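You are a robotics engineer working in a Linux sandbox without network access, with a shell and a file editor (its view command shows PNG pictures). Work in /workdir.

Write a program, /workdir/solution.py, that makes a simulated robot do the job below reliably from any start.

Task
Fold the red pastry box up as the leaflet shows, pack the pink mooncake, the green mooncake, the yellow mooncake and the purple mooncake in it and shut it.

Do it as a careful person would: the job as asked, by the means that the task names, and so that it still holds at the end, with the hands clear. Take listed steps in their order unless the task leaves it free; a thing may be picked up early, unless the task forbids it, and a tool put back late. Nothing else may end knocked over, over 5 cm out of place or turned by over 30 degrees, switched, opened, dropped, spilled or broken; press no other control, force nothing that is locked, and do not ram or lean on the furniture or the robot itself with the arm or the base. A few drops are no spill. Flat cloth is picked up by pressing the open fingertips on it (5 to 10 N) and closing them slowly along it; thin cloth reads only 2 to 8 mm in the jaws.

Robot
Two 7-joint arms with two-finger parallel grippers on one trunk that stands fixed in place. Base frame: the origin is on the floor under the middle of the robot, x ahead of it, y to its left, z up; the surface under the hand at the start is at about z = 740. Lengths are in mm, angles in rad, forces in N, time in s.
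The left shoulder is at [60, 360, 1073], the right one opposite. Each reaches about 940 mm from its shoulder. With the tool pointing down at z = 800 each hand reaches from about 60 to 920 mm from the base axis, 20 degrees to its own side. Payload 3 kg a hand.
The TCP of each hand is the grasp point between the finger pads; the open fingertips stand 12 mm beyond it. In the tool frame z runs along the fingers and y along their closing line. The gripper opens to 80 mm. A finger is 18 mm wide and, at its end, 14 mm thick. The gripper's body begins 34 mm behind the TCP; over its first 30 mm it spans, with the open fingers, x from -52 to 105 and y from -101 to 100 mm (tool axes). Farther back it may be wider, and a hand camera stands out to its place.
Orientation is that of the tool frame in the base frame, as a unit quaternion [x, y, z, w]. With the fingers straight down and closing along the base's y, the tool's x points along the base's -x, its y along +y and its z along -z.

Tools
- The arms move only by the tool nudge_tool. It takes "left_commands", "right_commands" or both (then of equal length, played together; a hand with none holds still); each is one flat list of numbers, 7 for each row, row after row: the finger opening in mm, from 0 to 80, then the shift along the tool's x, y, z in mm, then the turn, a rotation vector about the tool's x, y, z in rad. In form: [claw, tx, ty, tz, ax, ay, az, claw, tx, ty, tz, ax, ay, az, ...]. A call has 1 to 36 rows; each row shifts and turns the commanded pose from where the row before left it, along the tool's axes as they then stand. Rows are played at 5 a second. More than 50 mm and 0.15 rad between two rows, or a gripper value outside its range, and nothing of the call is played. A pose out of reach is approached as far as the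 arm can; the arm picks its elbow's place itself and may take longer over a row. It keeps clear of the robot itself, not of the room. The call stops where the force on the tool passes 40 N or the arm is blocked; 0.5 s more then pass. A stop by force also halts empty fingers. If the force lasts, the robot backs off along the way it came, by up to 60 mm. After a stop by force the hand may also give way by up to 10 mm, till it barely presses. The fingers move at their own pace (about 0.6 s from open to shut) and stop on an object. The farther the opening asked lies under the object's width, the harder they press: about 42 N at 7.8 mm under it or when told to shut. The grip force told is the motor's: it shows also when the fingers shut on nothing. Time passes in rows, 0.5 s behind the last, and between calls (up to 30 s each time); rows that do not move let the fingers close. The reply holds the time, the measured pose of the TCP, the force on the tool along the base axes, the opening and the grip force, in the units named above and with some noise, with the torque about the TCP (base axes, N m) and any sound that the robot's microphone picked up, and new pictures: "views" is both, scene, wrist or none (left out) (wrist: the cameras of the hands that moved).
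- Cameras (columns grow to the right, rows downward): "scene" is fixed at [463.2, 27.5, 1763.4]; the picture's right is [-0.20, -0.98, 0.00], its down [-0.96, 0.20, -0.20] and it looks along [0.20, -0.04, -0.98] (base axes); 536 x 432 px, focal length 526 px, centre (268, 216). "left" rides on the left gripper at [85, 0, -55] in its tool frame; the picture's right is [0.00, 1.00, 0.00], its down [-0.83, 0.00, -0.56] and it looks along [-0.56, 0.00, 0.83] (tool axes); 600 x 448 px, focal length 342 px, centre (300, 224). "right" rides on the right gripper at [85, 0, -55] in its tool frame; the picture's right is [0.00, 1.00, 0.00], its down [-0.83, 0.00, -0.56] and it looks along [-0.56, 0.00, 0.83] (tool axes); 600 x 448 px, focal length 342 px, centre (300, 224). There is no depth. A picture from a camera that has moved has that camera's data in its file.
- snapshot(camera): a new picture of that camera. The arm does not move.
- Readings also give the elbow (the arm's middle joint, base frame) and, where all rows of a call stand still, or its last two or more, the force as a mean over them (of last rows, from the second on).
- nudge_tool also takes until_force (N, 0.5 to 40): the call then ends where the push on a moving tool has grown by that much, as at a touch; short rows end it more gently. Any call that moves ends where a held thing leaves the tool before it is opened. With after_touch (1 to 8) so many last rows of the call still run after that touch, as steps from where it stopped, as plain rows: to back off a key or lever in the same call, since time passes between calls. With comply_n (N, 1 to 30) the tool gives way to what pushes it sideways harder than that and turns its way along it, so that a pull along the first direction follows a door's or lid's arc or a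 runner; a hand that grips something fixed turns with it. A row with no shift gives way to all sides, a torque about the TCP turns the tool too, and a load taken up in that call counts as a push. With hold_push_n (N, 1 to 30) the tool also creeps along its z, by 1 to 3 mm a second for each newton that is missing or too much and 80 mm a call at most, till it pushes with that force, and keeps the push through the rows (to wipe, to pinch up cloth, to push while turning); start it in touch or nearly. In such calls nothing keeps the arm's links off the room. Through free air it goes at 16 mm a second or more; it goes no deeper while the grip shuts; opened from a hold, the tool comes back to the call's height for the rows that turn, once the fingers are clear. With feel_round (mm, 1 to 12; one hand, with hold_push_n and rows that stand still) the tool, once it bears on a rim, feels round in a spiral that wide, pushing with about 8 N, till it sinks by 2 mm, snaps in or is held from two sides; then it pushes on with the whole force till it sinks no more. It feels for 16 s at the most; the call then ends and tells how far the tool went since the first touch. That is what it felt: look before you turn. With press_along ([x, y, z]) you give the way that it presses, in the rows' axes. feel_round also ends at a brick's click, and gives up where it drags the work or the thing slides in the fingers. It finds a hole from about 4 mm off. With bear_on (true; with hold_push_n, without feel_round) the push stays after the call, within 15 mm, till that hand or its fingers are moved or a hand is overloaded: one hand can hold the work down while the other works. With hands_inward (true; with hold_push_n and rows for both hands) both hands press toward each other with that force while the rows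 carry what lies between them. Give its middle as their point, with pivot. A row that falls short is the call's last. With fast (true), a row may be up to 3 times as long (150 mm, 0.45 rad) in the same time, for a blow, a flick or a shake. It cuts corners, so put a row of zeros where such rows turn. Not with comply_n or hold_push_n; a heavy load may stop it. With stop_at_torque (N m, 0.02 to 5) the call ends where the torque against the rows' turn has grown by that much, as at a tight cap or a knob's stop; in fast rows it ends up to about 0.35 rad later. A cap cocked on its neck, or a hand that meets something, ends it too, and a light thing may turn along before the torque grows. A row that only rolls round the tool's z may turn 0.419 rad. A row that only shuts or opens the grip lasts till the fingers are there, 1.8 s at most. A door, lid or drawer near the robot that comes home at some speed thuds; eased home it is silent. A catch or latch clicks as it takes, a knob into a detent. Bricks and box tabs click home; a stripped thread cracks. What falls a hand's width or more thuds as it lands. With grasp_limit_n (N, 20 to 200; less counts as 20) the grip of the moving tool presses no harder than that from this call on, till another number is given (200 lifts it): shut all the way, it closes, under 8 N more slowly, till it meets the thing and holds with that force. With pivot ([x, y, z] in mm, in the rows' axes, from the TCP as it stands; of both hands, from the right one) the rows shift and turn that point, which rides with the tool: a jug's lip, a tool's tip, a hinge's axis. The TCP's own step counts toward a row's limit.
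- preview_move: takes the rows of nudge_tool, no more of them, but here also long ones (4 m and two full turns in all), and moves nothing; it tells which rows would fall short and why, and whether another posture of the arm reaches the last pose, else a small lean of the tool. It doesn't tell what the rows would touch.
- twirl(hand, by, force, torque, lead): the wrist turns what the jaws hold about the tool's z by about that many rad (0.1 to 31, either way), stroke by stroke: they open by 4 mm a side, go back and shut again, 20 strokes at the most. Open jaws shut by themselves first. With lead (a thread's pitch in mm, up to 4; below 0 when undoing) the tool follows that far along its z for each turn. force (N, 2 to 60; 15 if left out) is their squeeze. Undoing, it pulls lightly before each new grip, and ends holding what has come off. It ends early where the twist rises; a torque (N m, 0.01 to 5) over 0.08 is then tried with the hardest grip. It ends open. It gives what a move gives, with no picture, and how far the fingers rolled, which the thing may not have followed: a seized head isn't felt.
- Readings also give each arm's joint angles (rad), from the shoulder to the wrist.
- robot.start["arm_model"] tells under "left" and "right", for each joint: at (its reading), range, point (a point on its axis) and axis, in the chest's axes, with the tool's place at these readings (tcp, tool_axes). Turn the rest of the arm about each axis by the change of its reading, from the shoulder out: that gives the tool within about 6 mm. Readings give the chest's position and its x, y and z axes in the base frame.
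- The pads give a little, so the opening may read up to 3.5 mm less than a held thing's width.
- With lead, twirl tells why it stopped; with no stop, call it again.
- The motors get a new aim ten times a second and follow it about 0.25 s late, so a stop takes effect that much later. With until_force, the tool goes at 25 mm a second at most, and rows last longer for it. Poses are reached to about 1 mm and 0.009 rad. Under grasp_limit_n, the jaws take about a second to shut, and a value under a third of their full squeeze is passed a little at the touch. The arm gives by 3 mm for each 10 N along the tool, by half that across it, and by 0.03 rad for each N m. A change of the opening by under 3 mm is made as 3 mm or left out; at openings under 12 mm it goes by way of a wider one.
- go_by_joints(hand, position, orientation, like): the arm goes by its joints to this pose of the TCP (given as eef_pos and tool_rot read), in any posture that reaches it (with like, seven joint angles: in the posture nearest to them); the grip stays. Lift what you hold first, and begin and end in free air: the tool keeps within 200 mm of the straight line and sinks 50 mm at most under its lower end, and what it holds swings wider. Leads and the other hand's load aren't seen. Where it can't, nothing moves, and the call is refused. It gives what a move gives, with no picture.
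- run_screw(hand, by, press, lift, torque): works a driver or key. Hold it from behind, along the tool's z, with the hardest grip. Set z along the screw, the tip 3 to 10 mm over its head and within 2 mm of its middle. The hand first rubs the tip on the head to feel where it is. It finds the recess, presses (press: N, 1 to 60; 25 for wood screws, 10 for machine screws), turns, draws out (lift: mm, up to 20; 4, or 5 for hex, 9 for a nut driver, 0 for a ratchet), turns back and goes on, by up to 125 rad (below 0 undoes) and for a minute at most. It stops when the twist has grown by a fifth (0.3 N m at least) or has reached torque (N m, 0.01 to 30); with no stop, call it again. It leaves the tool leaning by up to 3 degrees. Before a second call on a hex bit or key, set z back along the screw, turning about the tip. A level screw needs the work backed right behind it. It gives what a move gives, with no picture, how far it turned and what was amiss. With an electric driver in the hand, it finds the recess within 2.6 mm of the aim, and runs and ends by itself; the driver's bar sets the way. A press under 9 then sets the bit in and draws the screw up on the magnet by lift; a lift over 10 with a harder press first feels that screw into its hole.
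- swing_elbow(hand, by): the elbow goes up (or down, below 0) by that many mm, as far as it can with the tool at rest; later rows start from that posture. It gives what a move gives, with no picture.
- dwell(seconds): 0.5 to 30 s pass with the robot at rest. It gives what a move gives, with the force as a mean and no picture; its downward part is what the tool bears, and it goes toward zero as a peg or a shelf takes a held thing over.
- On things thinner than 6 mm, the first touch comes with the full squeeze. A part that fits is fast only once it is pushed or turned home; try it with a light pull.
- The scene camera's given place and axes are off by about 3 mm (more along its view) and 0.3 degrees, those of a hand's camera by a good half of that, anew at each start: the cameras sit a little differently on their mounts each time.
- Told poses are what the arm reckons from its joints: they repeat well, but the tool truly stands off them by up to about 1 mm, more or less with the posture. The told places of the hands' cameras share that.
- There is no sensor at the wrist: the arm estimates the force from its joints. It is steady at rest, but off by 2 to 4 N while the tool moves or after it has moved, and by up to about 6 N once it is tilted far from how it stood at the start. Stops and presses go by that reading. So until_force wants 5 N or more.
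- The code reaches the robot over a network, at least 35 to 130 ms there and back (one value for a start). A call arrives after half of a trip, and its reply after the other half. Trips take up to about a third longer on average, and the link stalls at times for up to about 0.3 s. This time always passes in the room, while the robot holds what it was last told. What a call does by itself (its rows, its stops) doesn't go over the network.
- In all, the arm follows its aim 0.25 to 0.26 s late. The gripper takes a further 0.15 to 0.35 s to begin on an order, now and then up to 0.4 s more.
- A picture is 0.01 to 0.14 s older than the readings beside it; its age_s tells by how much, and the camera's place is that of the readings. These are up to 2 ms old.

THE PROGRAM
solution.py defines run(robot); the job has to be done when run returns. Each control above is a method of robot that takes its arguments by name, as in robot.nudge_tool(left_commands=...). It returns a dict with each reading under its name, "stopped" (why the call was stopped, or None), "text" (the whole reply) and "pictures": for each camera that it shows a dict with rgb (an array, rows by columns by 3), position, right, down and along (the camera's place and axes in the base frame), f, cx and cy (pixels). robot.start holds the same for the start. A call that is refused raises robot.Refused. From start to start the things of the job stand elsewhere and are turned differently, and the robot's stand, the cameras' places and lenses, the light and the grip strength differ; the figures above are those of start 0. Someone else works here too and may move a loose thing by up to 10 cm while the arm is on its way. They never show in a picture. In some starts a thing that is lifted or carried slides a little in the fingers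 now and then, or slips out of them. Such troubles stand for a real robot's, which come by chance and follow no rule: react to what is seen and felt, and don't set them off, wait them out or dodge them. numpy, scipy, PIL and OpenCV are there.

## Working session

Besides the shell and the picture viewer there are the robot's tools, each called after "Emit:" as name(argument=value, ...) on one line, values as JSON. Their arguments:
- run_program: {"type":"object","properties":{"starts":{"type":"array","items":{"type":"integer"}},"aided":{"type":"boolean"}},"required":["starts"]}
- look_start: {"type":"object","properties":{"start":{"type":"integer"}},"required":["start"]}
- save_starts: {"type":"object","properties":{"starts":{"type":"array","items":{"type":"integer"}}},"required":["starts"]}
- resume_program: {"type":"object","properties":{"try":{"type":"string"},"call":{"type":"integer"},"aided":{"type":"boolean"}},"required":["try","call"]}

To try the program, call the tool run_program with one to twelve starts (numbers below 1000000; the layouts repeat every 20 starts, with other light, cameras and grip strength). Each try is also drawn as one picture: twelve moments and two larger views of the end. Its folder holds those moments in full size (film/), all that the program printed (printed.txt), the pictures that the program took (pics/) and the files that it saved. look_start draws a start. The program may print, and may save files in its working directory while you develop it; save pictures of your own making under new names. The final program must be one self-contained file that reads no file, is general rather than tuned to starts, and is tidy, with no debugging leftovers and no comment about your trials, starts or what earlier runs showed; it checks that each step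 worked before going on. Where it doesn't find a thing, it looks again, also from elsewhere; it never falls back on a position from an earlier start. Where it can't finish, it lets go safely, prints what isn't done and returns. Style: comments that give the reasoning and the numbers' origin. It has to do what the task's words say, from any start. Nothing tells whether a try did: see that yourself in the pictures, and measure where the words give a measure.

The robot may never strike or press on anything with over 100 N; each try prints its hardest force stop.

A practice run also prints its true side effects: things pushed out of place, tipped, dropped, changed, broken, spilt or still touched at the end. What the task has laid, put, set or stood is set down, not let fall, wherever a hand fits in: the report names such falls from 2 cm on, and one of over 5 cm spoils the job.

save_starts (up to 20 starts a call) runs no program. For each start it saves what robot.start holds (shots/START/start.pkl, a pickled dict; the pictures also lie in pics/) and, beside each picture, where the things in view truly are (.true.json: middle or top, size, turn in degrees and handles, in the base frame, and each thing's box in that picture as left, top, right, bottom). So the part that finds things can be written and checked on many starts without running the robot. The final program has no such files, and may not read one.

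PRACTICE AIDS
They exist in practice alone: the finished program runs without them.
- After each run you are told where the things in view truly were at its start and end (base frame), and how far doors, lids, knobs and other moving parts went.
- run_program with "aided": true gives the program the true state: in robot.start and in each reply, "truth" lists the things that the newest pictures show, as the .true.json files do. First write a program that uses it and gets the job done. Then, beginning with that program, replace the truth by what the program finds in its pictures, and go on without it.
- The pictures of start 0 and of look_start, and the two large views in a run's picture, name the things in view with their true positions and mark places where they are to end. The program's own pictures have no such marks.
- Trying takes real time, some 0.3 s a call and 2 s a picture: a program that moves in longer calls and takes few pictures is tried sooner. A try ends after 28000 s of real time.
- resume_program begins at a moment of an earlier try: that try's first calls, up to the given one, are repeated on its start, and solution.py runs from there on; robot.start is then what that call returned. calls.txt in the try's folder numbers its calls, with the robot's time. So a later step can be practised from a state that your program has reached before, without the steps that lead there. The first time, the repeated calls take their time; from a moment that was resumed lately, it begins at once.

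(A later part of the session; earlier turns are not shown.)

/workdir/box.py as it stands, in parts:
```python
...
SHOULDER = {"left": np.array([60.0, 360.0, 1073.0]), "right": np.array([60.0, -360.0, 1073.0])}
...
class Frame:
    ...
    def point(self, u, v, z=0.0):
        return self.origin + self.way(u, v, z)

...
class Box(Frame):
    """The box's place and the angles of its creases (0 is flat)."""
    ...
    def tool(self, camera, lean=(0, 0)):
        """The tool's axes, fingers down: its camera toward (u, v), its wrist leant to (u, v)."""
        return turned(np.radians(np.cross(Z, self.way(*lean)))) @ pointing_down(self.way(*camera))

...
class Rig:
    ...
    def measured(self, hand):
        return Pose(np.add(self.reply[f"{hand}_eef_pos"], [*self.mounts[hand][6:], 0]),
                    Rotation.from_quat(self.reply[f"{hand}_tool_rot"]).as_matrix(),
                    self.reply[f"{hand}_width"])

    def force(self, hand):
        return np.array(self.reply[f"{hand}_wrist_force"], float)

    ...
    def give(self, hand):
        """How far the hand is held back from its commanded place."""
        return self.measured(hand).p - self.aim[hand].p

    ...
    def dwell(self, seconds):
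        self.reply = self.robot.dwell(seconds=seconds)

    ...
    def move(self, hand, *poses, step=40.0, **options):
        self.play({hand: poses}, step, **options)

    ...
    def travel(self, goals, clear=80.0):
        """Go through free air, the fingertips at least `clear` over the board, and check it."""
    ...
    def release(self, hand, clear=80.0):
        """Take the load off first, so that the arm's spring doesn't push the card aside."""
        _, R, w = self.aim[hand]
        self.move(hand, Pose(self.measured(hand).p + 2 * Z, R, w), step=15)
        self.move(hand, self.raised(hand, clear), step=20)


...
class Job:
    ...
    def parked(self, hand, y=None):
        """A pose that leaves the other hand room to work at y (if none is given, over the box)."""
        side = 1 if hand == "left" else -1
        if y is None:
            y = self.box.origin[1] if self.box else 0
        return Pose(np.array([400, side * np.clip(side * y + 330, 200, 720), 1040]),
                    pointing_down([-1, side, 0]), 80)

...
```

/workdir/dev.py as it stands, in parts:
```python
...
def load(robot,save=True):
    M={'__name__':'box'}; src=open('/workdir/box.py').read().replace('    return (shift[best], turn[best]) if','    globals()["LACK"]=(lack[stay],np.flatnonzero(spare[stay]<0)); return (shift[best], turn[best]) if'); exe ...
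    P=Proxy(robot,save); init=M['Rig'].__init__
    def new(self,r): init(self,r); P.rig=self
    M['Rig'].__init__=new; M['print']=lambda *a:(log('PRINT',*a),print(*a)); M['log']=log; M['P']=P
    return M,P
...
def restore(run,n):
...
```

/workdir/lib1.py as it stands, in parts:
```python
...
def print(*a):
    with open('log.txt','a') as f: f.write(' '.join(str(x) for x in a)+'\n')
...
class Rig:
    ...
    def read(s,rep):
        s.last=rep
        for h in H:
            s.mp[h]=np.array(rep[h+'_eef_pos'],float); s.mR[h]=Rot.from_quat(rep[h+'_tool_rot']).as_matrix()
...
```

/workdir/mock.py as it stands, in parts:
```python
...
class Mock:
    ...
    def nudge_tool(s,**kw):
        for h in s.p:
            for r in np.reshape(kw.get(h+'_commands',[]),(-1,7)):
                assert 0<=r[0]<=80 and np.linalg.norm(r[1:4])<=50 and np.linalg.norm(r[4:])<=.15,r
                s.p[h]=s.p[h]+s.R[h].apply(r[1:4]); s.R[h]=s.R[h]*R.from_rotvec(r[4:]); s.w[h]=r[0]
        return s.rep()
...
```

Emit:
resume_program(try="082_start112", call=19)

```text
start 112: the program ran to its end; ended at 89 s after 35 calls; force stops 4, the hardest at 59 N; side effects: pastry box lid is still touched; picture: runs/086_start112/film.png
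truly, at the start (base frame, mm): red pastry box middle [480.0, 186.0, 750.0], turned 180.0 degrees; pink mooncake middle [455.0, 484.0, 757.0], turned -133.0 degrees; red pastry box inside top [480.0, 184.0, 752.0], turned 180.0 degrees; green mooncake middle [387.0, -182.0, 760.0], turned 68.0 degrees; yellow mooncake middle [649.0, 396.0, 758.0], turned 156.0 degrees; purple mooncake middle [635.0, 1.0, 760.0], turned 177.0 degrees; red pastry box wall top middle [481.0, 324.0, 750.0], turned to -0.0 degrees (shut 90.0, open 0.0); red pastry box inner wall middle [481.0, 354.0, 750.0], turned to 0.0 degrees (shut 90.0, open 0.0); red pastry box right front ear middle [377.0, 294.0, 750.0], turned to -0.0 degrees (shut 90.0, open 0.0); red pastry box front wall middle [480.0, 294.0, 750.0], turned to -0.0 degrees (shut 90.0, open 0.0); red pastry box right side middle [376.0, 187.0, 750.0], turned to -0.0 degrees (shut 90.0, open 0.0); red pastry box left front ear middle [583.0, 293.0, 750.0], turned to -0.0 degrees (shut 90.0, open 0.0); red pastry box right lid wing middle [386.0, -28.0, 750.0], turned to 0.0 degrees (shut 90.0, open 0.0); red pastry box lid middle [478.0, -25.0, 750.0], turned to 0.0 degrees (shut 90.0, open 0.0); red pastry box lid flap middle [477.0, -123.0, 750.0], turned to 0.0 degrees (shut 90.0, open 0.0); red pastry box left side middle [583.0, 185.0, 750.0], turned to -0.0 degrees (shut 90.0, open 0.0)
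truly, at the end (base frame, mm): red pastry box middle [480.0, 185.0, 750.0], turned 180.0 degrees; pink mooncake middle [455.0, 485.0, 757.0], turned -133.0 degrees; red pastry box inside top [480.0, 184.0, 752.0], turned 180.0 degrees; yellow mooncake middle [649.0, 396.0, 758.0], turned 156.0 degrees; purple mooncake middle [635.0, 1.0, 760.0], turned 177.0 degrees; red pastry box lid middle [478.0, -26.0, 750.0], turned to 0.0 degrees (shut 90.0, open 0.0); red pastry box right side middle [376.0, 186.0, 750.0], turned to 0.0 degrees (shut 90.0, open 0.0); red pastry box back wall middle [479.0, 77.0, 750.0], turned to -0.0 degrees (shut 90.0, open 0.0); maple pastry board middle [479.0, 92.0, 744.0], turned -90.0 degrees; red pastry box right lid wing middle [386.0, -29.0, 751.0], turned to 0.1 degrees (shut 90.0, open 0.0); red pastry box left lid wing middle [571.0, -30.0, 751.0], turned to 0.1 degrees (shut 90.0, open 0.0); red pastry box right front ear middle [377.0, 294.0, 750.0], turned to 0.0 degrees (shut 90.0, open 0.0); red pastry box right back ear middle [376.0, 79.0, 750.0], turned to 0.0 degrees (shut 90.0, open 0.0); red pastry box left back ear middle [582.0, 77.0, 750.0], turned to 0.0 degrees (shut 90.0, open 0.0); red pastry box front wall middle [480.0, 294.0, 750.0], turned to 0.0 degrees (shut 90.0, open 0.0); red pastry box left side middle [583.0, 185.0, 750.0], turned to 0.0 degrees (shut 90.0, open 0.0)
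truly, parts that move: red pastry box wall top turns from 90 (shut) to 0 (open) degrees: -0 at the start, -0 to -0 on the way, -0 at the end; red pastry box inner wall turns from 90 (shut) to 0 (open) degrees: 0 at the start, 0 to 0 on the way, 0 at the end; red pastry box right front ear turns from 90 (shut) to 0 (open) degrees: -0 at the start, -0 to -0 on the way, 0 at the end; red pastry box front wall turns from 90 (shut) to 0 (open) degrees: -0 at the start, -0 to -0 on the way, 0 at the end; red pastry box right side turns from 90 (shut) to 0 (open) degrees: -0 at the start, -0 to -0 on the way, 0 at the end; red pastry box left front ear turns from 90 (shut) to 0 (open) degrees: -0 at the start, -0 to -0 on the way, -0 at the end; red pastry box right lid wing turns from 90 (shut) to 0 (open) degrees: 0 at the start, 0 to 0.1 on the way, 0.1 at the end; red pastry box lid turns from 90 (shut) to 0 (open) degrees: 0 at the start, 0 to 0 on the way, 0 at the end
```

```bash
cd /workdir && cat $(ls -d runs/* | tail -1)/out.txt | cut -c1-400; cat $(ls -d runs/* | tail -1)/printed.txt | tail
```

```text
air ['2', 'ok', '3', 'ok', '1', 'ok', '1', 'ok'] [ 0.6  0.2  0.   2.8 -0.3  0.1 -0.7]
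board ['8', 'ok', '7', 'stopped in row 3at 40 N', '8', 'ok', 'stopped in row 5at 40 N'] [ 0.6  0.3 -0.   2.9 -0.3 -0.  -0.7]
board y-60 ['7', 'ok', '7', 'stopped in row 4at 59 N', '9', 'ok', '7', 'stopped in row 5at 55 N'] [ 0.6  0.3 -0.1  2.9 -0.4 -0.1 -0.8]
```

```bash
cd /workdir && cat > t5.py <<'E'
import numpy as np, dev
def main(robot):
    M,P=dev.load(robot,False); job=M['Job'](P); dev.restore('082_start112',19)(M,P,job)
    rig=job.rig; Pose=M['Pose']; Z=M['Z']; h='left'; box=job.box
    p0,R,_=rig.aim[h]
    rig.aim['right']=rig.measured('right')._replace(w=80)
    rig.release('right'); rig.travel({'right':job.parked('right')})
    f=open('out.txt','w')
    def trial(tag,xy,lean=0,n=5,zs=-0.1):
        o=[]; R=box.tool((0,-1),(lean,0)); e=np.array(M['outer_edge'](box,R,0,(1,0)))
        drop=27*np.sin(np.radians(max(-lean,0)))
        def at(dx,z): return Pose(np.array([xy[0]+dx,xy[1],749+z+drop])-R@e,R,0)
        rig.travel({h:at(0,6)},clear=60)
        for i in range(n):
            try:
                rig.move(h,*[at(0,6)]*6)
                rig.move(h,at(0,-1.5),step=1.7)
                o.append('%.0f'%rig.force(h)[2])
                rig.move(h,at(8,zs),step=1.5)
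                o.append('ok')
            except M['Trouble'] as t: o.append('STOP'+str(t)[70:76])
        print(tag,xy,*o,np.round(rig.reply['left_joint angles'][5],2),file=f,flush=True)
    trial('edge lean in',(333,142),5)
    trial('edge lean out',(333,142),-5)
    trial('near no edge',(375,400))
    trial('far no edge',(595,345))
    trial('far edge',(642,340))
    trial('edge',(333,142))
E
```

```text
(no output)
```

Emit:
resume_program(try="082_start112", call=19)

```text
start 112: the program crashed; ended at 35 s after 2 calls; force stops 0; side effects: none; picture: runs/087_start112/film.png
truly, at the start (base frame, mm): red pastry box middle [480.0, 186.0, 750.0], turned 180.0 degrees; pink mooncake middle [455.0, 484.0, 757.0], turned -133.0 degrees; red pastry box inside top [480.0, 184.0, 752.0], turned 180.0 degrees; green mooncake middle [387.0, -182.0, 760.0], turned 68.0 degrees; yellow mooncake middle [649.0, 396.0, 758.0], turned 156.0 degrees; purple mooncake middle [635.0, 1.0, 760.0], turned 177.0 degrees; red pastry box wall top middle [481.0, 324.0, 750.0], turned to -0.0 degrees (shut 90.0, open 0.0); red pastry box inner wall middle [481.0, 354.0, 750.0], turned to 0.0 degrees (shut 90.0, open 0.0); red pastry box right front ear middle [377.0, 294.0, 750.0], turned to -0.0 degrees (shut 90.0, open 0.0); red pastry box front wall middle [480.0, 294.0, 750.0], turned to -0.0 degrees (shut 90.0, open 0.0); red pastry box right side middle [376.0, 187.0, 750.0], turned to -0.0 degrees (shut 90.0, open 0.0); red pastry box left front ear middle [583.0, 293.0, 750.0], turned to -0.0 degrees (shut 90.0, open 0.0); red pastry box right lid wing middle [386.0, -28.0, 750.0], turned to 0.0 degrees (shut 90.0, open 0.0); red pastry box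 lid middle [478.0, -25.0, 750.0], turned to 0.0 degrees (shut 90.0, open 0.0); red pastry box lid flap middle [477.0, -123.0, 750.0], turned to 0.0 degrees (shut 90.0, open 0.0); red pastry box left side middle [583.0, 185.0, 750.0], turned to -0.0 degrees (shut 90.0, open 0.0)
truly, at the end (base frame, mm): red pastry box middle [478.0, 185.0, 750.0], turned 179.0 degrees; pink mooncake middle [455.0, 484.0, 757.0], turned -133.0 degrees; red pastry box inside top [478.0, 183.0, 752.0], turned 179.0 degrees; yellow mooncake middle [649.0, 396.0, 758.0], turned 156.0 degrees; purple mooncake middle [635.0, 1.0, 760.0], turned 177.0 degrees; red pastry box right side middle [375.0, 186.0, 751.0], turned to 0.0 degrees (shut 90.0, open 0.0); red pastry box right back ear middle [375.0, 79.0, 751.0], turned to 0.0 degrees (shut 90.0, open 0.0); red pastry box lid middle [477.0, -26.0, 750.0], turned to 0.0 degrees (shut 90.0, open 0.0); red pastry box back wall middle [478.0, 77.0, 750.0], turned to -0.0 degrees (shut 90.0, open 0.0); maple pastry board middle [479.0, 92.0, 744.0], turned -90.0 degrees; red pastry box right lid wing middle [384.0, -29.0, 751.0], turned to 0.1 degrees (shut 90.0, open 0.0); red pastry box left lid wing middle [569.0, -30.0, 751.0], turned to 0.0 degrees (shut 90.0, open 0.0); red pastry box left back ear middle [581.0, 77.0, 751.0], turned to -0.0 degrees (shut 90.0, open 0.0); red pastry box right front ear middle [376.0, 294.0, 750.0], turned to 0.0 degrees (shut 90.0, open 0.0); red pastry box front wall middle [479.0, 293.0, 750.0], turned to 0.0 degrees (shut 90.0, open 0.0); red pastry box left side middle [582.0, 184.0, 750.0], turned to 0.0 degrees (shut 90.0, open 0.0)
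truly, parts that move: red pastry box wall top turns from 90 (shut) to 0 (open) degrees: -0 at the start, -0 to -0 on the way, -0 at the end; red pastry box inner wall turns from 90 (shut) to 0 (open) degrees: 0 at the start, 0 to 0 on the way, 0 at the end; red pastry box right front ear turns from 90 (shut) to 0 (open) degrees: -0 at the start, -0 to -0 on the way, 0 at the end; red pastry box front wall turns from 90 (shut) to 0 (open) degrees: -0 at the start, -0 to -0 on the way, 0 at the end; red pastry box right side turns from 90 (shut) to 0 (open) degrees: -0 at the start, -0 to -0 on the way, 0 at the end; red pastry box left front ear turns from 90 (shut) to 0 (open) degrees: -0 at the start, -0 to -0 on the way, -0 at the end; red pastry box right lid wing turns from 90 (shut) to 0 (open) degrees: 0 at the start, 0 to 0.1 on the way, 0.1 at the end; red pastry box lid turns from 90 (shut) to 0 (open) degrees: 0 at the start, 0 to 0 on the way, 0 at the end
Traceback (most recent call last):
  File "solution.py", line 3, in run
    def run(robot): t5.main(robot)
                    ~~~~~~~^^^^^^^
  File "/workdir/t5.py", line 7, in main
    rig.release('right'); rig.travel({'right':job.parked('right')})
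    ~~~~~~~~~~~^^^^^^^^^
  File "/workdir/box.py", line 662, in release
    self.move(hand, self.raised(hand, clear), step=20)
    ~~~~~~~~~^^^^^^^^^^^^^^^^^^^^^^^^^^^^^^^^^^^^^^^^^
  File "/workdir/box.py", line 603, in move
    self.play({hand: poses}, step, **options)
    ~~~~~~~~~^^^^^^^^^^^^^^^^^^^^^^^^^^^^^^^^
  File "/workdir/box.py", line 600, in play
    raise Trouble(f"the {h} hand did not get where it was sent")
box.Trouble: the right hand did not get where it was sent
```

```bash
cd /workdir && cat $(ls -d runs/* | tail -1)/out.txt | cut -c1-400; cat $(ls -d runs/* | tail -1)/printed.txt | tail
```

```text
    ~~~~~~~~~~~^^^^^^^^^
  File "/workdir/box.py", line 662, in release
    self.move(hand, self.raised(hand, clear), step=20)
    ~~~~~~~~~^^^^^^^^^^^^^^^^^^^^^^^^^^^^^^^^^^^^^^^^^
  File "/workdir/box.py", line 603, in move
    self.play({hand: poses}, step, **options)
    ~~~~~~~~~^^^^^^^^^^^^^^^^^^^^^^^^^^^^^^^^
  File "/workdir/box.py", line 600, in play
    raise Trouble(f"the {h} hand did not get where it was sent")
box.Trouble: the right hand did not get where it was sentcat: runs/087_start112/out.txt: No such file or directory
```

```bash
cd /workdir && python3 - <<'E'
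s=open('t5.py').read()
s=s.replace("rig.release('right'); rig.travel","rig.reply=robot.nudge_tool(right_commands=[80,0,0,-12,0,0,0]*5); rig.travel")
open('t5.py','w').write(s)
E
```

```text
(no output)
```

Emit:
resume_program(try="082_start112", call=19)

```text
start 112: the program ran to its end; ended at 215 s after 96 calls; force stops 5, the hardest at 48 N; side effects: mc board is still touched; picture: runs/088_start112/film.png
truly, at the start (base frame, mm): red pastry box middle [480.0, 186.0, 750.0], turned 180.0 degrees; pink mooncake middle [455.0, 484.0, 757.0], turned -133.0 degrees; red pastry box inside top [480.0, 184.0, 752.0], turned 180.0 degrees; green mooncake middle [387.0, -182.0, 760.0], turned 68.0 degrees; yellow mooncake middle [649.0, 396.0, 758.0], turned 156.0 degrees; purple mooncake middle [635.0, 1.0, 760.0], turned 177.0 degrees; red pastry box wall top middle [481.0, 324.0, 750.0], turned to -0.0 degrees (shut 90.0, open 0.0); red pastry box inner wall middle [481.0, 354.0, 750.0], turned to 0.0 degrees (shut 90.0, open 0.0); red pastry box right front ear middle [377.0, 294.0, 750.0], turned to -0.0 degrees (shut 90.0, open 0.0); red pastry box front wall middle [480.0, 294.0, 750.0], turned to -0.0 degrees (shut 90.0, open 0.0); red pastry box right side middle [376.0, 187.0, 750.0], turned to -0.0 degrees (shut 90.0, open 0.0); red pastry box left front ear middle [583.0, 293.0, 750.0], turned to -0.0 degrees (shut 90.0, open 0.0); red pastry box right lid wing middle [386.0, -28.0, 750.0], turned to 0.0 degrees (shut 90.0, open 0.0); red pastry box lid middle [478.0, -25.0, 750.0], turned to 0.0 degrees (shut 90.0, open 0.0); red pastry box lid flap middle [477.0, -123.0, 750.0], turned to 0.0 degrees (shut 90.0, open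 0.0); red pastry box left side middle [583.0, 185.0, 750.0], turned to -0.0 degrees (shut 90.0, open 0.0)
truly, at the end (base frame, mm): red pastry box middle [480.0, 183.0, 750.0], turned 179.0 degrees; pink mooncake middle [456.0, 485.0, 757.0], turned -131.0 degrees; red pastry box inside top [480.0, 181.0, 752.0], turned 179.0 degrees; green mooncake middle [388.0, -182.0, 760.0], turned 68.0 degrees; yellow mooncake middle [653.0, 395.0, 758.0], turned 156.0 degrees; purple mooncake middle [637.0, 0.0, 760.0], turned 176.0 degrees; red pastry box right side middle [377.0, 184.0, 750.0], turned to 0.0 degrees (shut 90.0, open 0.0); red pastry box right back ear middle [375.0, 77.0, 750.0], turned to -0.0 degrees (shut 90.0, open 0.0); red pastry box right front ear middle [378.0, 292.0, 750.0], turned to 0.0 degrees (shut 90.0, open 0.0); maple pastry board middle [481.0, 92.0, 744.0], turned -91.0 degrees; red pastry box back wall middle [478.0, 75.0, 750.0], turned to -0.0 degrees (shut 90.0, open 0.0); red pastry box right lid wing middle [385.0, -30.0, 751.0], turned to 0.1 degrees (shut 90.0, open 0.0); red pastry box front wall middle [481.0, 291.0, 750.0], turned to -0.0 degrees (shut 90.0, open 0.0); red pastry box lid middle [477.0, -28.0, 750.0], turned to 0.0 degrees (shut 90.0, open 0.0); red pastry box wall top middle [482.0, 321.0, 750.0], turned to -0.0 degrees (shut 90.0, open 0.0); red pastry box left side middle [583.0, 182.0, 750.0], turned to 0.0 degrees (shut 90.0, open 0.0)
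truly, parts that move: red pastry box wall top turns from 90 (shut) to 0 (open) degrees: -0 at the start, -0 to -0 on the way, -0 at the end; red pastry box inner wall turns from 90 (shut) to 0 (open) degrees: 0 at the start, 0 to 0 on the way, 0 at the end; red pastry box right front ear turns from 90 (shut) to 0 (open) degrees: -0 at the start, -0 to -0 on the way, 0 at the end; red pastry box front wall turns from 90 (shut) to 0 (open) degrees: -0 at the start, -0 to -0 on the way, -0 at the end; red pastry box right side turns from 90 (shut) to 0 (open) degrees: -0 at the start, -0 to -0 on the way, 0 at the end; red pastry box left front ear turns from 90 (shut) to 0 (open) degrees: -0 at the start, -0 to -0 on the way, 0 at the end; red pastry box right lid wing turns from 90 (shut) to 0 (open) degrees: 0 at the start, 0 to 0.1 on the way, 0.1 at the end; red pastry box lid turns from 90 (shut) to 0 (open) degrees: 0 at the start, 0 to 0 on the way, 0 at the end
```

```bash
cd /workdir && cat $(ls -d runs/* | tail -1)/out.txt | cut -c1-400; cat $(ls -d runs/* | tail -1)/printed.txt | tail -3
```

```text
edge lean in (333, 142) 5 ok 8 ok 7 STOPt 48 N 12 ok 11 ok 0.12
edge lean out (333, 142) 2 ok 5 ok 5 ok 5 ok 5 ok -0.04
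near no edge (375, 400) STOPt 42 N 10 ok 10 ok 10 STOPt 40 N STOPt 40 N 0.09
far no edge (595, 345) 4 ok 4 ok 6 ok 7 ok 7 ok 0.36
far edge (642, 340) 7 ok 8 ok 7 ok 8 ok 9 ok 0.46
edge (333, 142) 8 ok 8 STOPt 40 N 10 ok 6 ok 9 ok 0.05
```

```bash
cd /workdir && cat > t6.py <<'E'
import glob,pickle,re,numpy as np
from box import *
rows=[]
for d in sorted(glob.glob('runs/07[0-46]*')+glob.glob('runs/082*')):
    S=sorted(glob.glob(d+'/s[0-9]*.pkl'))
    try: L=open(d+'/log.txt').read().split('\n')
    except: continue
    step=None
    for l in L:
        if l.startswith('STEP'): step=int(l.split()[1])
        m=re.match(r'(\d+) feel_edge<',l)
        if m and S:
            n=int(m[1]); f=[f for f in S if int(f[-7:-4])<=n]
            if not f: continue
            b=Box(*pickle.load(open(f[-1],'rb'))['place'])
            uv={1:(-149,45),2:(149,45),5:(0,-212),7:(-135,193),8:(135,193),9:(0,350)}.get(step)
            if uv is None: continue
            h=b.rear if step==9 else b.front
            r=(b.point(*uv)-SHOULDER[h])[:2]
            rows.append((d[5:],step,h[0],int(np.linalg.norm(r)),'passed its' in l))
from collections import defaultdict
A=defaultdict(lambda:[0,0])
for d,s,h,r,st in rows: A[(r,d,s,h)][0]+=1; A[(r,d,s,h)][1]+=st
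for k in sorted(A):
    if k[0]<470 or A[k][1]: print(*k,A[k],end=' | ')
E
python3 t6.py
cat > t7.py <<'E'
import pickle,numpy as np
from scipy.spatial.transform import Rotation as Ro
m=pickle.load(open('/workdir/shots/0/start.pkl','rb'))['arm_model']['left']
def jac(q):
    P=np.array(m['point'],float);A=np.array(m['axis'],float);t=np.array(m['tcp'],float)
    for i in range(7):
        R=Ro.from_rotvec(A[i]*(q[i]-m['at'][i])).as_matrix(); c=P[i].copy()
        P[i+1:]=(P[i+1:]-c)@R.T+c; A[i+1:]=A[i+1:]@R.T; t=R@(t-c)+c
    return np.vstack([np.cross(A,t-P).T/1000,A.T]),t
for q in ([0.611,0.298,0.007,2.826,-0.257,0.017,-0.707],[0.099,0.045,0.059,2.154,-0.003,0.942,0.161],[0.433,0.607,0.333,2.19,1.047,0.169,-1.902]):
    J,t=jac(q); print(t,np.linalg.svd(J)[1].round(3))
E
python3 t7.py
```

```text
343 076_start110 1 l [1, 1] | 343 082_start110 1 l [2, 1] | 345 082_start110 1 l [4, 2] | 346 076_start112 1 l [3, 0] | 347 082_start112 1 l [1, 1] | 348 076_start110 1 l [4, 0] | 351 082_start112 1 l [2, 1] | 356 082_start110 1 l [3, 0] | 357 082_start112 1 l [5, 1] | 403 076_start111 1 l [3, 0] | 403 082_start111 1 l [2, 1] | 404 082_start111 1 l [2, 0] | 406 074_start13 1 l [3, 0] | 407 070_start9 1 l [4, 0] | 408 074_start19 9 l [2, 0] | 417 076_start112 5 l [5, 0] | 419 076_start112 5 l [1, 1] | 438 082_start110 5 l [7, 0] | 439 076_start110 5 l [6, 0] | 443 071_start2 9 r [2, 0] | 443 082_start112 5 l [6, 0] | 444 071_start1 1 l [2, 0] | 445 074_start8 1 l [2, 0] | 448 071_start2 5 l [7, 0] | 453 082_start110 7 l [2, 1] | 456 076_start111 7 l [2, 0] | 456 082_start110 7 l [3, 0] | 457 076_start117 9 r [2, 0] | 457 082_start111 7 l [2, 0] | 458 071_start2 1 l [3, 0] | 458 082_start112 9 r [2, 0] | 458 082_start117 9 r [2, 0] | 461 076_start117 5 l [5, 0] | 462 076_start112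 9 r [2, 0] | 463 082_start117 5 l [5, 0] | 469 074_start13 9 r [2, 0] | 469 076_start112 7 l [3, 0] | [ 329.50457939  141.43696388 -311.58923642] [2.029 1.87  0.452 0.271 0.215 0.116]
[597.20401005 274.66972871 -53.84296461] [1.931 1.879 0.861 0.375 0.328 0.205]
[ 478.21680308  -15.56661544 -306.67403638] [2.006 1.786 1.051 0.383 0.231 0.118]
```

```bash
cd /workdir && cat > t5.py <<'E'
import numpy as np, dev, re
def main(robot):
    M,P=dev.load(robot,False); job=M['Job'](P); dev.restore('082_start112',19)(M,P,job)
    rig=job.rig; Pose=M['Pose']; Z=M['Z']; h='left'; box=job.box
    p0,R,_=rig.aim[h]
    rig.reply=robot.nudge_tool(right_commands=[80,0,0,-12,0,0,0]*5); rig.travel({'right':job.parked('right')})
    f=open('out.txt','w')
    def trial(tag,xy,lean=(0,0),n=7,zs=-0.1,ds=1.7,ss=1.5,w=0):
        o=[]; R=box.tool((0,-1),lean); e=np.array(M['outer_edge'](box,R,w,(1,0)))
        def at(dx,z): return Pose(np.array([xy[0]+dx,xy[1],749+z])-R@e,R,w)
        rig.travel({h:at(0,6)},clear=60)
        for i in range(n):
            ph='d'
            try:
                rig.move(h,*[at(0,6)]*4,at(0,4),at(0,2),at(0,2))
                rig.move(h,at(0,-1.5),step=ds,until_force=20)
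                o.append('%.0f'%rig.force(h)[2]); ph='s'
                z=-1.5+rig.give(h)[2]+zs
                rig.move(h,at(0,z),at(8,z),step=ss,until_force=20)
                o.append('ok%.1f'%(rig.measured(h).p[2]-761))
            except M['Trouble'] as t:
                o.append(ph+'STOP'+'/'.join(re.findall(r'(\d+\.?\d*) N',str(t))))
                rig.move(h,*[rig.aim[h]]*4)
        print(tag,xy,*o,np.round(rig.reply['left_joint angles'][5],2),file=f,flush=True)
    trial('old',(375,400))
    trial('slow, high',(375,400),zs=0.7,ds=0.5)
    trial('slow, high',(340,142),zs=0.7,ds=0.5)
    trial('slow, pressed',(375,400),zs=-1.5,ds=0.5)
    trial('open 14',(375,400),w=14)
    trial('far',(595,345))
E
```

```text
(no output)
```

Emit:
resume_program(try="082_start112", call=19)

```text
start 112: the program ran to its end; ended at 313 s after 141 calls; force stops 7, the hardest at 64 N; side effects: mc board is still touched; picture: runs/089_start112/film.png
truly, at the start (base frame, mm): red pastry box middle [480.0, 186.0, 750.0], turned 180.0 degrees; pink mooncake middle [455.0, 484.0, 757.0], turned -133.0 degrees; red pastry box inside top [480.0, 184.0, 752.0], turned 180.0 degrees; green mooncake middle [387.0, -182.0, 760.0], turned 68.0 degrees; yellow mooncake middle [649.0, 396.0, 758.0], turned 156.0 degrees; purple mooncake middle [635.0, 1.0, 760.0], turned 177.0 degrees; red pastry box wall top middle [481.0, 324.0, 750.0], turned to -0.0 degrees (shut 90.0, open 0.0); red pastry box inner wall middle [481.0, 354.0, 750.0], turned to 0.0 degrees (shut 90.0, open 0.0); red pastry box right front ear middle [377.0, 294.0, 750.0], turned to -0.0 degrees (shut 90.0, open 0.0); red pastry box front wall middle [480.0, 294.0, 750.0],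 turned to -0.0 degrees (shut 90.0, open 0.0); red pastry box right side middle [376.0, 187.0, 750.0], turned to -0.0 degrees (shut 90.0, open 0.0); red pastry box left front ear middle [583.0, 293.0, 750.0], turned to -0.0 degrees (shut 90.0, open 0.0); red pastry box right lid wing middle [386.0, -28.0, 750.0], turned to 0.0 degrees (shut 90.0, open 0.0); red pastry box lid middle [478.0, -25.0, 750.0], turned to 0.0 degrees (shut 90.0, open 0.0); red pastry box lid flap middle [477.0, -123.0, 750.0], turned to 0.0 degrees (shut 90.0, open 0.0); red pastry box left side middle [583.0, 185.0, 750.0], turned to -0.0 degrees (shut 90.0, open 0.0)
truly, at the end (base frame, mm): red pastry box middle [479.0, 183.0, 750.0], turned 179.0 degrees; pink mooncake middle [456.0, 486.0, 757.0], turned -132.0 degrees; red pastry box inside top [479.0, 181.0, 752.0], turned 179.0 degrees; green mooncake middle [387.0, -182.0, 760.0], turned 68.0 degrees; yellow mooncake middle [651.0, 396.0, 758.0], turned 156.0 degrees; purple mooncake middle [636.0, 1.0, 760.0], turned 176.0 degrees; red pastry box left front ear middle [583.0, 289.0, 750.0], turned to 0.0 degrees (shut 90.0, open 0.0); red pastry box inner wall middle [481.0, 350.0, 750.0], turned to 0.0 degrees (shut 90.0, open 0.0); red pastry box wall top middle [481.0, 321.0, 750.0], turned to -0.0 degrees (shut 90.0, open 0.0); red pastry box front wall middle [480.0, 291.0, 750.0], turned to -0.0 degrees (shut 90.0, open 0.0); red pastry box left side middle [582.0, 181.0, 750.0], turned to 0.0 degrees (shut 90.0, open 0.0); red pastry box right front ear middle [377.0, 292.0, 750.0], turned to 0.0 degrees (shut 90.0, open 0.0); red pastry box right side middle [376.0, 184.0, 750.0], turned to -0.0 degrees (shut 90.0,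 open 0.0); red pastry box left back ear middle [581.0, 74.0, 750.0], turned to 0.0 degrees (shut 90.0, open 0.0); maple pastry board middle [480.0, 93.0, 744.0], turned -91.0 degrees; red pastry box back wall middle [478.0, 75.0, 750.0], turned to -0.0 degrees (shut 90.0, open 0.0)
truly, parts that move: red pastry box wall top turns from 90 (shut) to 0 (open) degrees: -0 at the start, -0 to -0 on the way, -0 at the end; red pastry box inner wall turns from 90 (shut) to 0 (open) degrees: 0 at the start, 0 to 0 on the way, 0 at the end; red pastry box right front ear turns from 90 (shut) to 0 (open) degrees: -0 at the start, -0 to -0 on the way, 0 at the end; red pastry box front wall turns from 90 (shut) to 0 (open) degrees: -0 at the start, -0 to -0 on the way, -0 at the end; red pastry box right side turns from 90 (shut) to 0 (open) degrees: -0 at the start, -0 to -0 on the way, -0 at the end; red pastry box left front ear turns from 90 (shut) to 0 (open) degrees: -0 at the start, -0 to -0 on the way, 0 at the end; red pastry box right lid wing turns from 90 (shut) to 0 (open) degrees: 0 at the start, 0 to 0.1 on the way, 0.1 at the end; red pastry box lid turns from 90 (shut) to 0 (open) degrees: 0 at the start, 0 to 0 on the way, 0 at the end
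```

```bash
cd /workdir && cat $(ls -d runs/* | tail -1)/out.txt | cut -c1-400; cat $(ls -d runs/* | tail -1)/printed.txt | tail -3; grep STOP $(ls -d runs/* | tail -1)/log.txt | head -2 | cut -c1-400
```

```text
old (375, 400) 10 ok0.2 12 ok0.5 8 sSTOP 9 sSTOP40 dSTOP 9 ok0.2 10 ok0.3 0.03
slow, high (375, 400) 11 ok0.4 11 ok0.2 10 ok0.7 10 ok0.2 12 ok0.4 11 ok0.6 11 ok0.3 0.07
slow, high (340, 142) 10 ok0.8 9 ok1.1 9 ok1.3 10 ok1.2 8 ok1.0 10 ok0.5 10 ok0.3 0.29
slow, pressed (375, 400) 9 sSTOP57 8 ok0.2 9 ok0.1 7 sSTOP64 7 sSTOP47 dSTOP40 9 ok0.1 0.64
open 14 (375, 400) 8 ok0.3 9 sSTOP40 9 ok0.3 8 ok0.3 10 sSTOP40 7 ok0.0 9 ok0.0 0.63
far (595, 345) 8 ok0.2 6 ok0.5 6 ok0.2 7 ok0.2 7 ok0.4 7 ok0.1 7 ok0.1 0.81
30  t59 l e-6,-1,0 F0,-1,1 stopped in row 6 (left hand)=the force on the tool changed by as much as was asked; the commanded pose now lies on the row's line, as far along as the tool got STOP stopped in row 6 (left hand): the force on the tool changed by as much as was asked; the commanded p | 
34  t66 l e-4,0,0 F-1,-1,0 stopped in row 7 (left hand)=the force on the tool passed its limit at 40 N (the readings are from after the stop); the commanded pose is now the measured one STOP stopped in row 7 (left hand): the force on the tool passed its limit at 40 N (the readings are from  | 
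```

```bash
cd /workdir && for d in runs/082*; do echo $d; awk '/^STEP/{if(s)print s; s=""; p=($2>=11&&$2<=14); if(p)s=$5":"} p&&/(pick|set_down|travel)<pack/{ if(match($0,/ w[0-9.]+\/[0-9.]+/)) {t=($2~/1282/)?"":($2~/set_down/)?"S":($2~/travel/)?"T":"L"; s=s" "t substr($0,RSTART+2,RLENGTH-2)} else if($2~/1282/) s=s"." } END{if(s)print s}' $d/log.txt; done; sed -n 456,462p runs/082_start117/log.txt | cut -c1-170; grep -h "broken\|heard" runs/082_start117/log.txt | cut -c1-140; ls runs/082_start117/film
```

```text
runs/082_start110
pink:........... 45.4/1.4. 42.1/18.1 42.1/18.3 45.0/2.4 L45.0/2.8 L45.0/2.3 T45.0/2.1 S45.0/2.3 S45.0/2.2
green:......... 46.1/0.7. 42.5/17.4 42.1/17.7 45.7/1.2 45.4/2.5 L45.4/2.1 L45.4/2.0 T45.4/2.8 S45.4/2.1 S45.4/2.4
yellow:.......... 45.7/1.6. 42.1/17.6 45.0/2.3 L45.0/1.4 L45.0/2.4 45.0/2.4 L45.0/2.3 L45.0/2.9 T45.0/2.4 S45.0/2.8 S45.0/2.5
purple:......... 46.1/1.1. 45.4/1.1 45.7/0.9 45.0/1.3 45.0/2.0 44.6/2.0 44.6/2.5 L44.6/2.5 L44.6/2.5 T44.6/2.2 S44.6/2.6 S44.6/2.5
runs/082_start111
pink:....... 46.4/1.1. 46.0/1.2. 44.8/1.7 45.6/2.8 L45.6/1.7 L45.6/2.4 T45.6/2.4 S45.6/3.4 S45.6/2.2
green:....... 46.4/1.1 46.4/1.0 46.4/0.6 46.0/1.8 45.6/2.5 L45.6/1.9 L45.6/2.0 T45.6/1.9 S45.6/2.1 S45.6/2.2
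yellow:.......... 45.6/1.4 45.2/6.3 L45.6/2.1 L45.2/1.7 T45.2/1.5 S45.2/1.5 S45.6/1.8
purple:........ 46.4/1.7 45.6/0.7 46.0/0.7 45.6/1.9 45.6/2.0 44.8/4.0 41.6/19.5 44.8/0.6 44.8/2.4 L44.8/2.1 L44.8/2.4 T44.8/2.1 S44.8/2.4 S44.4/2.7
runs/082_start112
pink:....... 46.4/1.5. 46.1/1.7 46.1/2.1 L46.1/2.4 L46.1/1.8 T46.1/2.6 S46.1/2.3 S46.1/1.8
green:.......... 45.7/1.4 45.7/1.0 45.4/2.2 L45.4/2.1 L45.4/1.6 T45.4/2.5 S45.4/2.0 S45.4/2.1
yellow:........ 46.1/0.7. 45.7/1.6 45.7/1.4 45.4/1.2 45.4/2.8 L45.4/2.6 L45.4/2.4 T45.4/2.3 S45.4/2.2 S45.4/2.1
purple:....... 46.4/1.6 46.4/1.2 46.1/1.7 46.1/2.4 L46.1/1.8 L46.1/1.9 T46.1/2.2 S46.1/2.3 S46.1/1.9
runs/082_start117
pink:...... 46.8/0.7. 46.2/1.3 46.4/8.8 L46.2/1.6 L46.2/1.8 T46.2/2.0 S46.2/1.7 S46.2/2.1
green:......... 46.4/1.4. 45.4/2.0. 44.9/1.5 44.7/2.2 L44.7/2.3 L44.7/2.6 T44.7/2.1 S44.7/2.1 S44.7/1.9
yellow:.......... 45.6/0.7. 45.1/1.4. 44.7/1.7.. 43.9/0.9 43.5/1.9 43.0/1.7 43.0/2.1 42.8/2.3 L42.8/2.8 L42.8/1.8 T42.8/2.0 S42.8/2.0 S42.6/1.9
purple:....... 46.4/0.6.. 45.6/1.6. 45.6/1.0 45.1/2.1 L45.1/2.2 L45.1/2.2 T45.1/2.0 S45.1/2.0 S45.1/2.7
387 set_down<pack:1311 t730 l e1,1,-1 F1,2,1 w42.8/2.0 | ye=452,45,773,t0
388 set_down<pack:1312 t731 l e1,0,0 F0,2,3 w42.6/1.9 | ye=452,45,763,t0
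389 set_down<pack:1313 t732 l e0,0,0 F0,3,1 | 
390 set_down<pack:1315 t734 l e0,1,0 F1,1,-2 | 
391 travel<overview:624 t739 l e0,0,0 F0,2,-1 r e-1,0,0 F0,-1,1 | 
392 overview<seek:868 t0 left | 
393 overview<seek:868 t0 right | 
137 bear_down<seat_tabs:1140 t294 l e2,1,9 F-6,4,22 w9.4/18.1 heard=click, click | 
00_0s.png
01_39s.png
02_85s.png
03_112s.png
04_168s.png
05_242s.png
06_344s.png
07_475s.png
08_651s.png
09_728s.png
10_826s.png
11_899s.png
```

```bash
cd /workdir && python3 - <<'E'
import pickle,numpy as np,cv2
ims=[]
for n in (353,355,383,385,392,393):
    v=pickle.load(open(f'runs/082_start117/v{n}.pkl','rb'))
    t=v['truth'].get('yellow mooncake'); print(n,t and {k:t[k] for k in t if k not in('name',)}, v['read'].get('left_tool_rot'))
    if t:
        p=v['pic']; d=np.array(t['centre'])-p['position']; x=p['cx']+p['f']*d@p['right']/(d@p['along']); y=p['cy']+p['f']*d@p['down']/(d@p['along']); r=p['f']*42/(d@p['along'])
        M=np.array([[160/r,0,160-x*160/r],[0,160/r,160-y*160/r]])
        ims.append(cv2.warpAffine(np.array(p['rgb']),M,(320,320),flags=cv2.INTER_CUBIC))
cv2.imwrite('v/a.png',np.hstack(ims[:5])[...,::-1])
E
```

```text
353 {'centre': [628.0, 222.0, 760.0], 'size': [47.0, 47.0, 22.0], 'yaw': -49.0, 'tilt': 0, 'foot_top_z': [749.0, 771.0]} None
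355 {'centre': [628.0, 222.0, 760.0], 'size': [47.0, 47.0, 22.0], 'yaw': -49.0, 'tilt': 0, 'foot_top_z': [749.0, 771.0]} None
383 {'centre': [628.0, 223.0, 824.0], 'size': [47.0, 47.0, 22.0], 'yaw': -48.0, 'tilt': 0, 'foot_top_z': [812.0, 835.0]} None
385 {'centre': [452.0, 45.0, 825.0], 'size': [47.0, 47.0, 22.0], 'yaw': -117.0, 'tilt': 0, 'foot_top_z': [813.0, 836.0]} None
392 {'centre': [452.0, 45.0, 763.0], 'size': [47.0, 47.0, 22.0], 'yaw': -118.0, 'tilt': 0, 'foot_top_z': [752.0, 774.0]} None
393 {'centre': [452.0, 45.0, 763.0], 'size': [47.0, 47.0, 22.0], 'yaw': -118.0, 'tilt': 0, 'foot_top_z': [752.0, 774.0]} None
```

View /workdir/v/a.png

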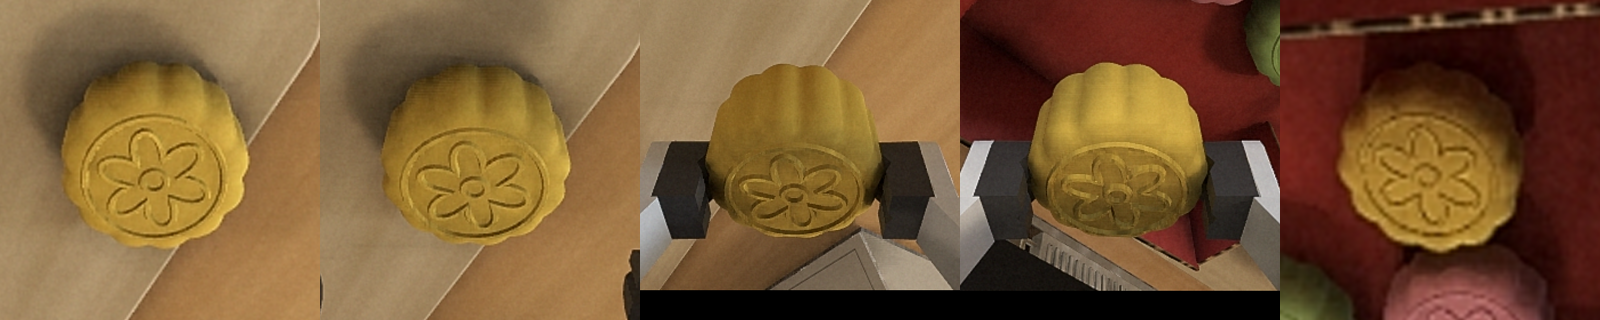

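```bash
cd /workdir && cat > t5.py <<'E'
import numpy as np
def main(robot):
    f=open('out.txt','w'); h='left'
    def rd(r): return '%.1f/%.1f'%(r[h+'_width'],r[h+'_grasp_force'])
    def go(w,n=1,**k): return robot.nudge_tool(**{h+'_commands':[w,0,0,0,0,0,0]*n},**k)
    for w in [46.5,46.2,45.9,45.6]+[45.3]*6+[44.7]*5+[44.1]*3:
        a=go(53); b=go(w); o=[rd(b)]+[rd(robot.dwell(seconds=0.5)) for i in range(4)]
        print(w,rd(a),'dt%.1f'%(b['t']-a['t']),*o,file=f,flush=True)
    go(64)
E
```

```text
(no output)
```

Emit:
resume_program(try="082_start117", call=356)

```text
start 117: the program ran to its end; ended at 807 s after 109 calls; force stops 0; side effects: none; picture: runs/090_start117/film.png
truly, at the start (base frame, mm): red pastry box middle [500.0, -10.0, 750.0], turned -178.0 degrees; pink mooncake middle [438.0, 289.0, 757.0], turned 159.0 degrees; red pastry box inside top [500.0, -12.0, 752.0], turned -178.0 degrees; green mooncake middle [460.0, -394.0, 760.0], turned 86.0 degrees; yellow mooncake middle [627.0, 223.0, 760.0], turned -49.0 degrees; purple mooncake middle [647.0, -348.0, 760.0], turned -125.0 degrees; red pastry box left lid wing middle [600.0, -221.0, 750.0], turned to 0.0 degrees (shut 90.0, open 0.0); red pastry box lid middle [507.0, -221.0, 750.0], turned to 0.0 degrees (shut 90.0, open 0.0); red pastry box lid flap middle [511.0, -319.0, 750.0], turned to 0.0 degrees (shut 90.0, open 0.0); red pastry box left back ear middle [607.0, -114.0, 750.0], turned to 0.0 degrees (shut 90.0, open 0.0); red pastry box back wall middle [504.0, -118.0, 750.0], turned to -0.0 degrees (shut 90.0, open 0.0); red pastry box right lid wing middle [415.0, -228.0, 750.0], turned to 0.0 degrees (shut 90.0, open 0.0); maple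 pastry board middle [503.0, -104.0, 744.0], turned -88.0 degrees; red pastry box inner wall middle [494.0, 157.0, 750.0], turned to 0.0 degrees (shut 90.0, open 0.0); red pastry box wall top middle [495.0, 128.0, 750.0], turned to -0.0 degrees (shut 90.0, open 0.0); pastry box leaflet middle [824.0, -129.0, 873.0], turned -97.0 degrees
truly, at the end (base frame, mm): red pastry box middle [480.0, 24.0, 750.0], turned -174.0 degrees; pink mooncake middle [504.0, 52.0, 763.0], turned -149.0 degrees; red pastry box inside top [480.0, 22.0, 752.0], turned -174.0 degrees; green mooncake middle [510.0, -4.0, 763.0], turned 84.0 degrees; yellow mooncake middle [628.0, 223.0, 760.0], turned -48.0 degrees; purple mooncake middle [647.0, -349.0, 760.0], turned -125.0 degrees; red pastry box left front ear middle [518.0, 107.0, 776.0], turned to 89.6 degrees (shut 90.0, open 0.0); red pastry box front wall middle [471.0, 105.0, 777.0], turned to 89.5 degrees (shut 90.0, open 0.0); red pastry box inner wall middle [472.0, 98.0, 777.0], turned to 90.0 degrees (shut 90.0, open 0.0); red pastry box wall top middle [472.0, 102.0, 804.0], turned to 89.2 degrees (shut 90.0, open 0.0); red pastry box left side middle [556.0, 32.0, 777.0], turned to 91.4 degrees (shut 90.0, open 0.0); red pastry box right front ear middle [425.0, 97.0, 777.0], turned to 89.6 degrees (shut 90.0, open 0.0); red pastry box left back ear middle [535.0, -47.0, 776.0], turned to 93.4 degrees (shut 90.0, open 0.0); red pastry box right lid wing middle [434.0, -197.0, 771.0], turned to 96.1 degrees (shut 90.0, open 0.0); red pastry box lid flap middle [512.0, -268.0, 771.0], turned to 72.6 degrees (shut 90.0, open 0.0); red pastry box right side middle [404.0, 16.0, 777.0], turned to 90.4 degrees (shut 90.0, open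 0.0)
truly, parts that move: red pastry box left lid wing turns from 90 (shut) to 0 (open) degrees: 0 at the start, 0 to 159.4 on the way, 93.5 at the end; red pastry box lid turns from 90 (shut) to 0 (open) degrees: 0 at the start, -2.3 to 0.4 on the way, -0 at the end; red pastry box lid flap turns from 90 (shut) to 0 (open) degrees: 0 at the start, -0.1 to 128.4 on the way, 72.6 at the end; red pastry box left back ear turns from 90 (shut) to 0 (open) degrees: 0 at the start, -29.2 to 160.5 on the way, 93.4 at the end; red pastry box back wall turns from 90 (shut) to 0 (open) degrees: -0 at the start, -1.4 to 0.3 on the way, 0 at the end; red pastry box right lid wing turns from 90 (shut) to 0 (open) degrees: 0 at the start, 0 to 163.5 on the way, 96.1 at the end; red pastry box inner wall turns from 90 (shut) to 0 (open) degrees: 0 at the start, 0 to 109 on the way, 90 at the end; red pastry box wall top turns from 90 (shut) to 0 (open) degrees: -0 at the start, -0.1 to 97.9 on the way, 89.2 at the end
```

```bash
cd /workdir && cat $(ls -d runs/* | tail -1)/out.txt | cut -c1-400
```

```text
46.5 52.9/0.2 dt1.0 46.2/0.3 46.2/0.0 46.2/1.1 46.2/0.1 46.2/0.8
46.2 53.1/0.1 dt1.2 46.2/0.2 46.2/0.6 46.2/0.4 46.2/0.4 46.2/0.6
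45.9 53.1/0.0 dt1.0 46.2/0.1 46.2/0.0 46.2/0.1 46.2/0.0 46.2/0.1
45.6 53.1/0.0 dt1.2 45.6/1.0 45.6/1.0 45.6/1.4 45.6/1.4 45.6/0.7
45.3 52.5/0.1 dt1.4 44.5/4.8 44.5/4.6 44.5/4.9 44.5/4.7 44.5/4.9
45.3 52.5/0.1 dt1.2 44.5/4.2 44.5/4.5 44.5/4.4 44.5/4.5 44.5/4.5
45.3 52.5/0.1 dt1.4 44.3/4.4 44.3/4.3 44.3/4.6 44.3/4.6 44.3/4.8
45.3 53.3/0.0 dt1.0 44.5/5.1 44.5/4.4 44.5/4.8 44.5/4.8 44.5/4.8
45.3 53.5/0.1 dt1.0 44.5/4.4 44.5/5.3 44.5/4.6 44.5/4.4 44.5/3.9
45.3 52.5/0.1 dt1.4 44.5/4.6 44.5/4.7 44.5/4.2 44.5/4.8 44.5/4.6
44.7 52.5/0.1 dt1.1 45.1/2.0 45.1/2.3 45.1/1.7 45.1/2.2 45.1/2.0
44.7 53.1/0.0 dt1.2 41.2/18.4 44.9/0.1 44.9/0.1 44.9/0.0 44.9/0.0
44.7 52.9/0.0 dt1.0 44.9/0.1 44.9/0.2 44.9/0.1 44.9/0.0 44.9/0.0
44.7 52.9/0.1 dt1.2 44.9/0.2 44.9/0.1 44.9/0.0 44.9/0.1 44.9/0.1
44.7 52.9/0.0 dt1.0 44.9/0.1 44.9/0.1 44.9/0.0 44.9/0.1 44.9/0.0
44.1 52.9/0.1 dt1.2 44.3/1.5 44.3/1.6 44.3/1.4 44.3/1.4 44.3/1.2
44.1 53.3/0.0 dt5.6 44.3/0.0 44.3/0.1 44.3/0.6 44.3/0.4 44.3/0.2
44.1 53.3/0.0 dt1.2 44.3/0.0 44.3/0.0 44.3/0.1 44.3/0.1 44.3/0.1
```

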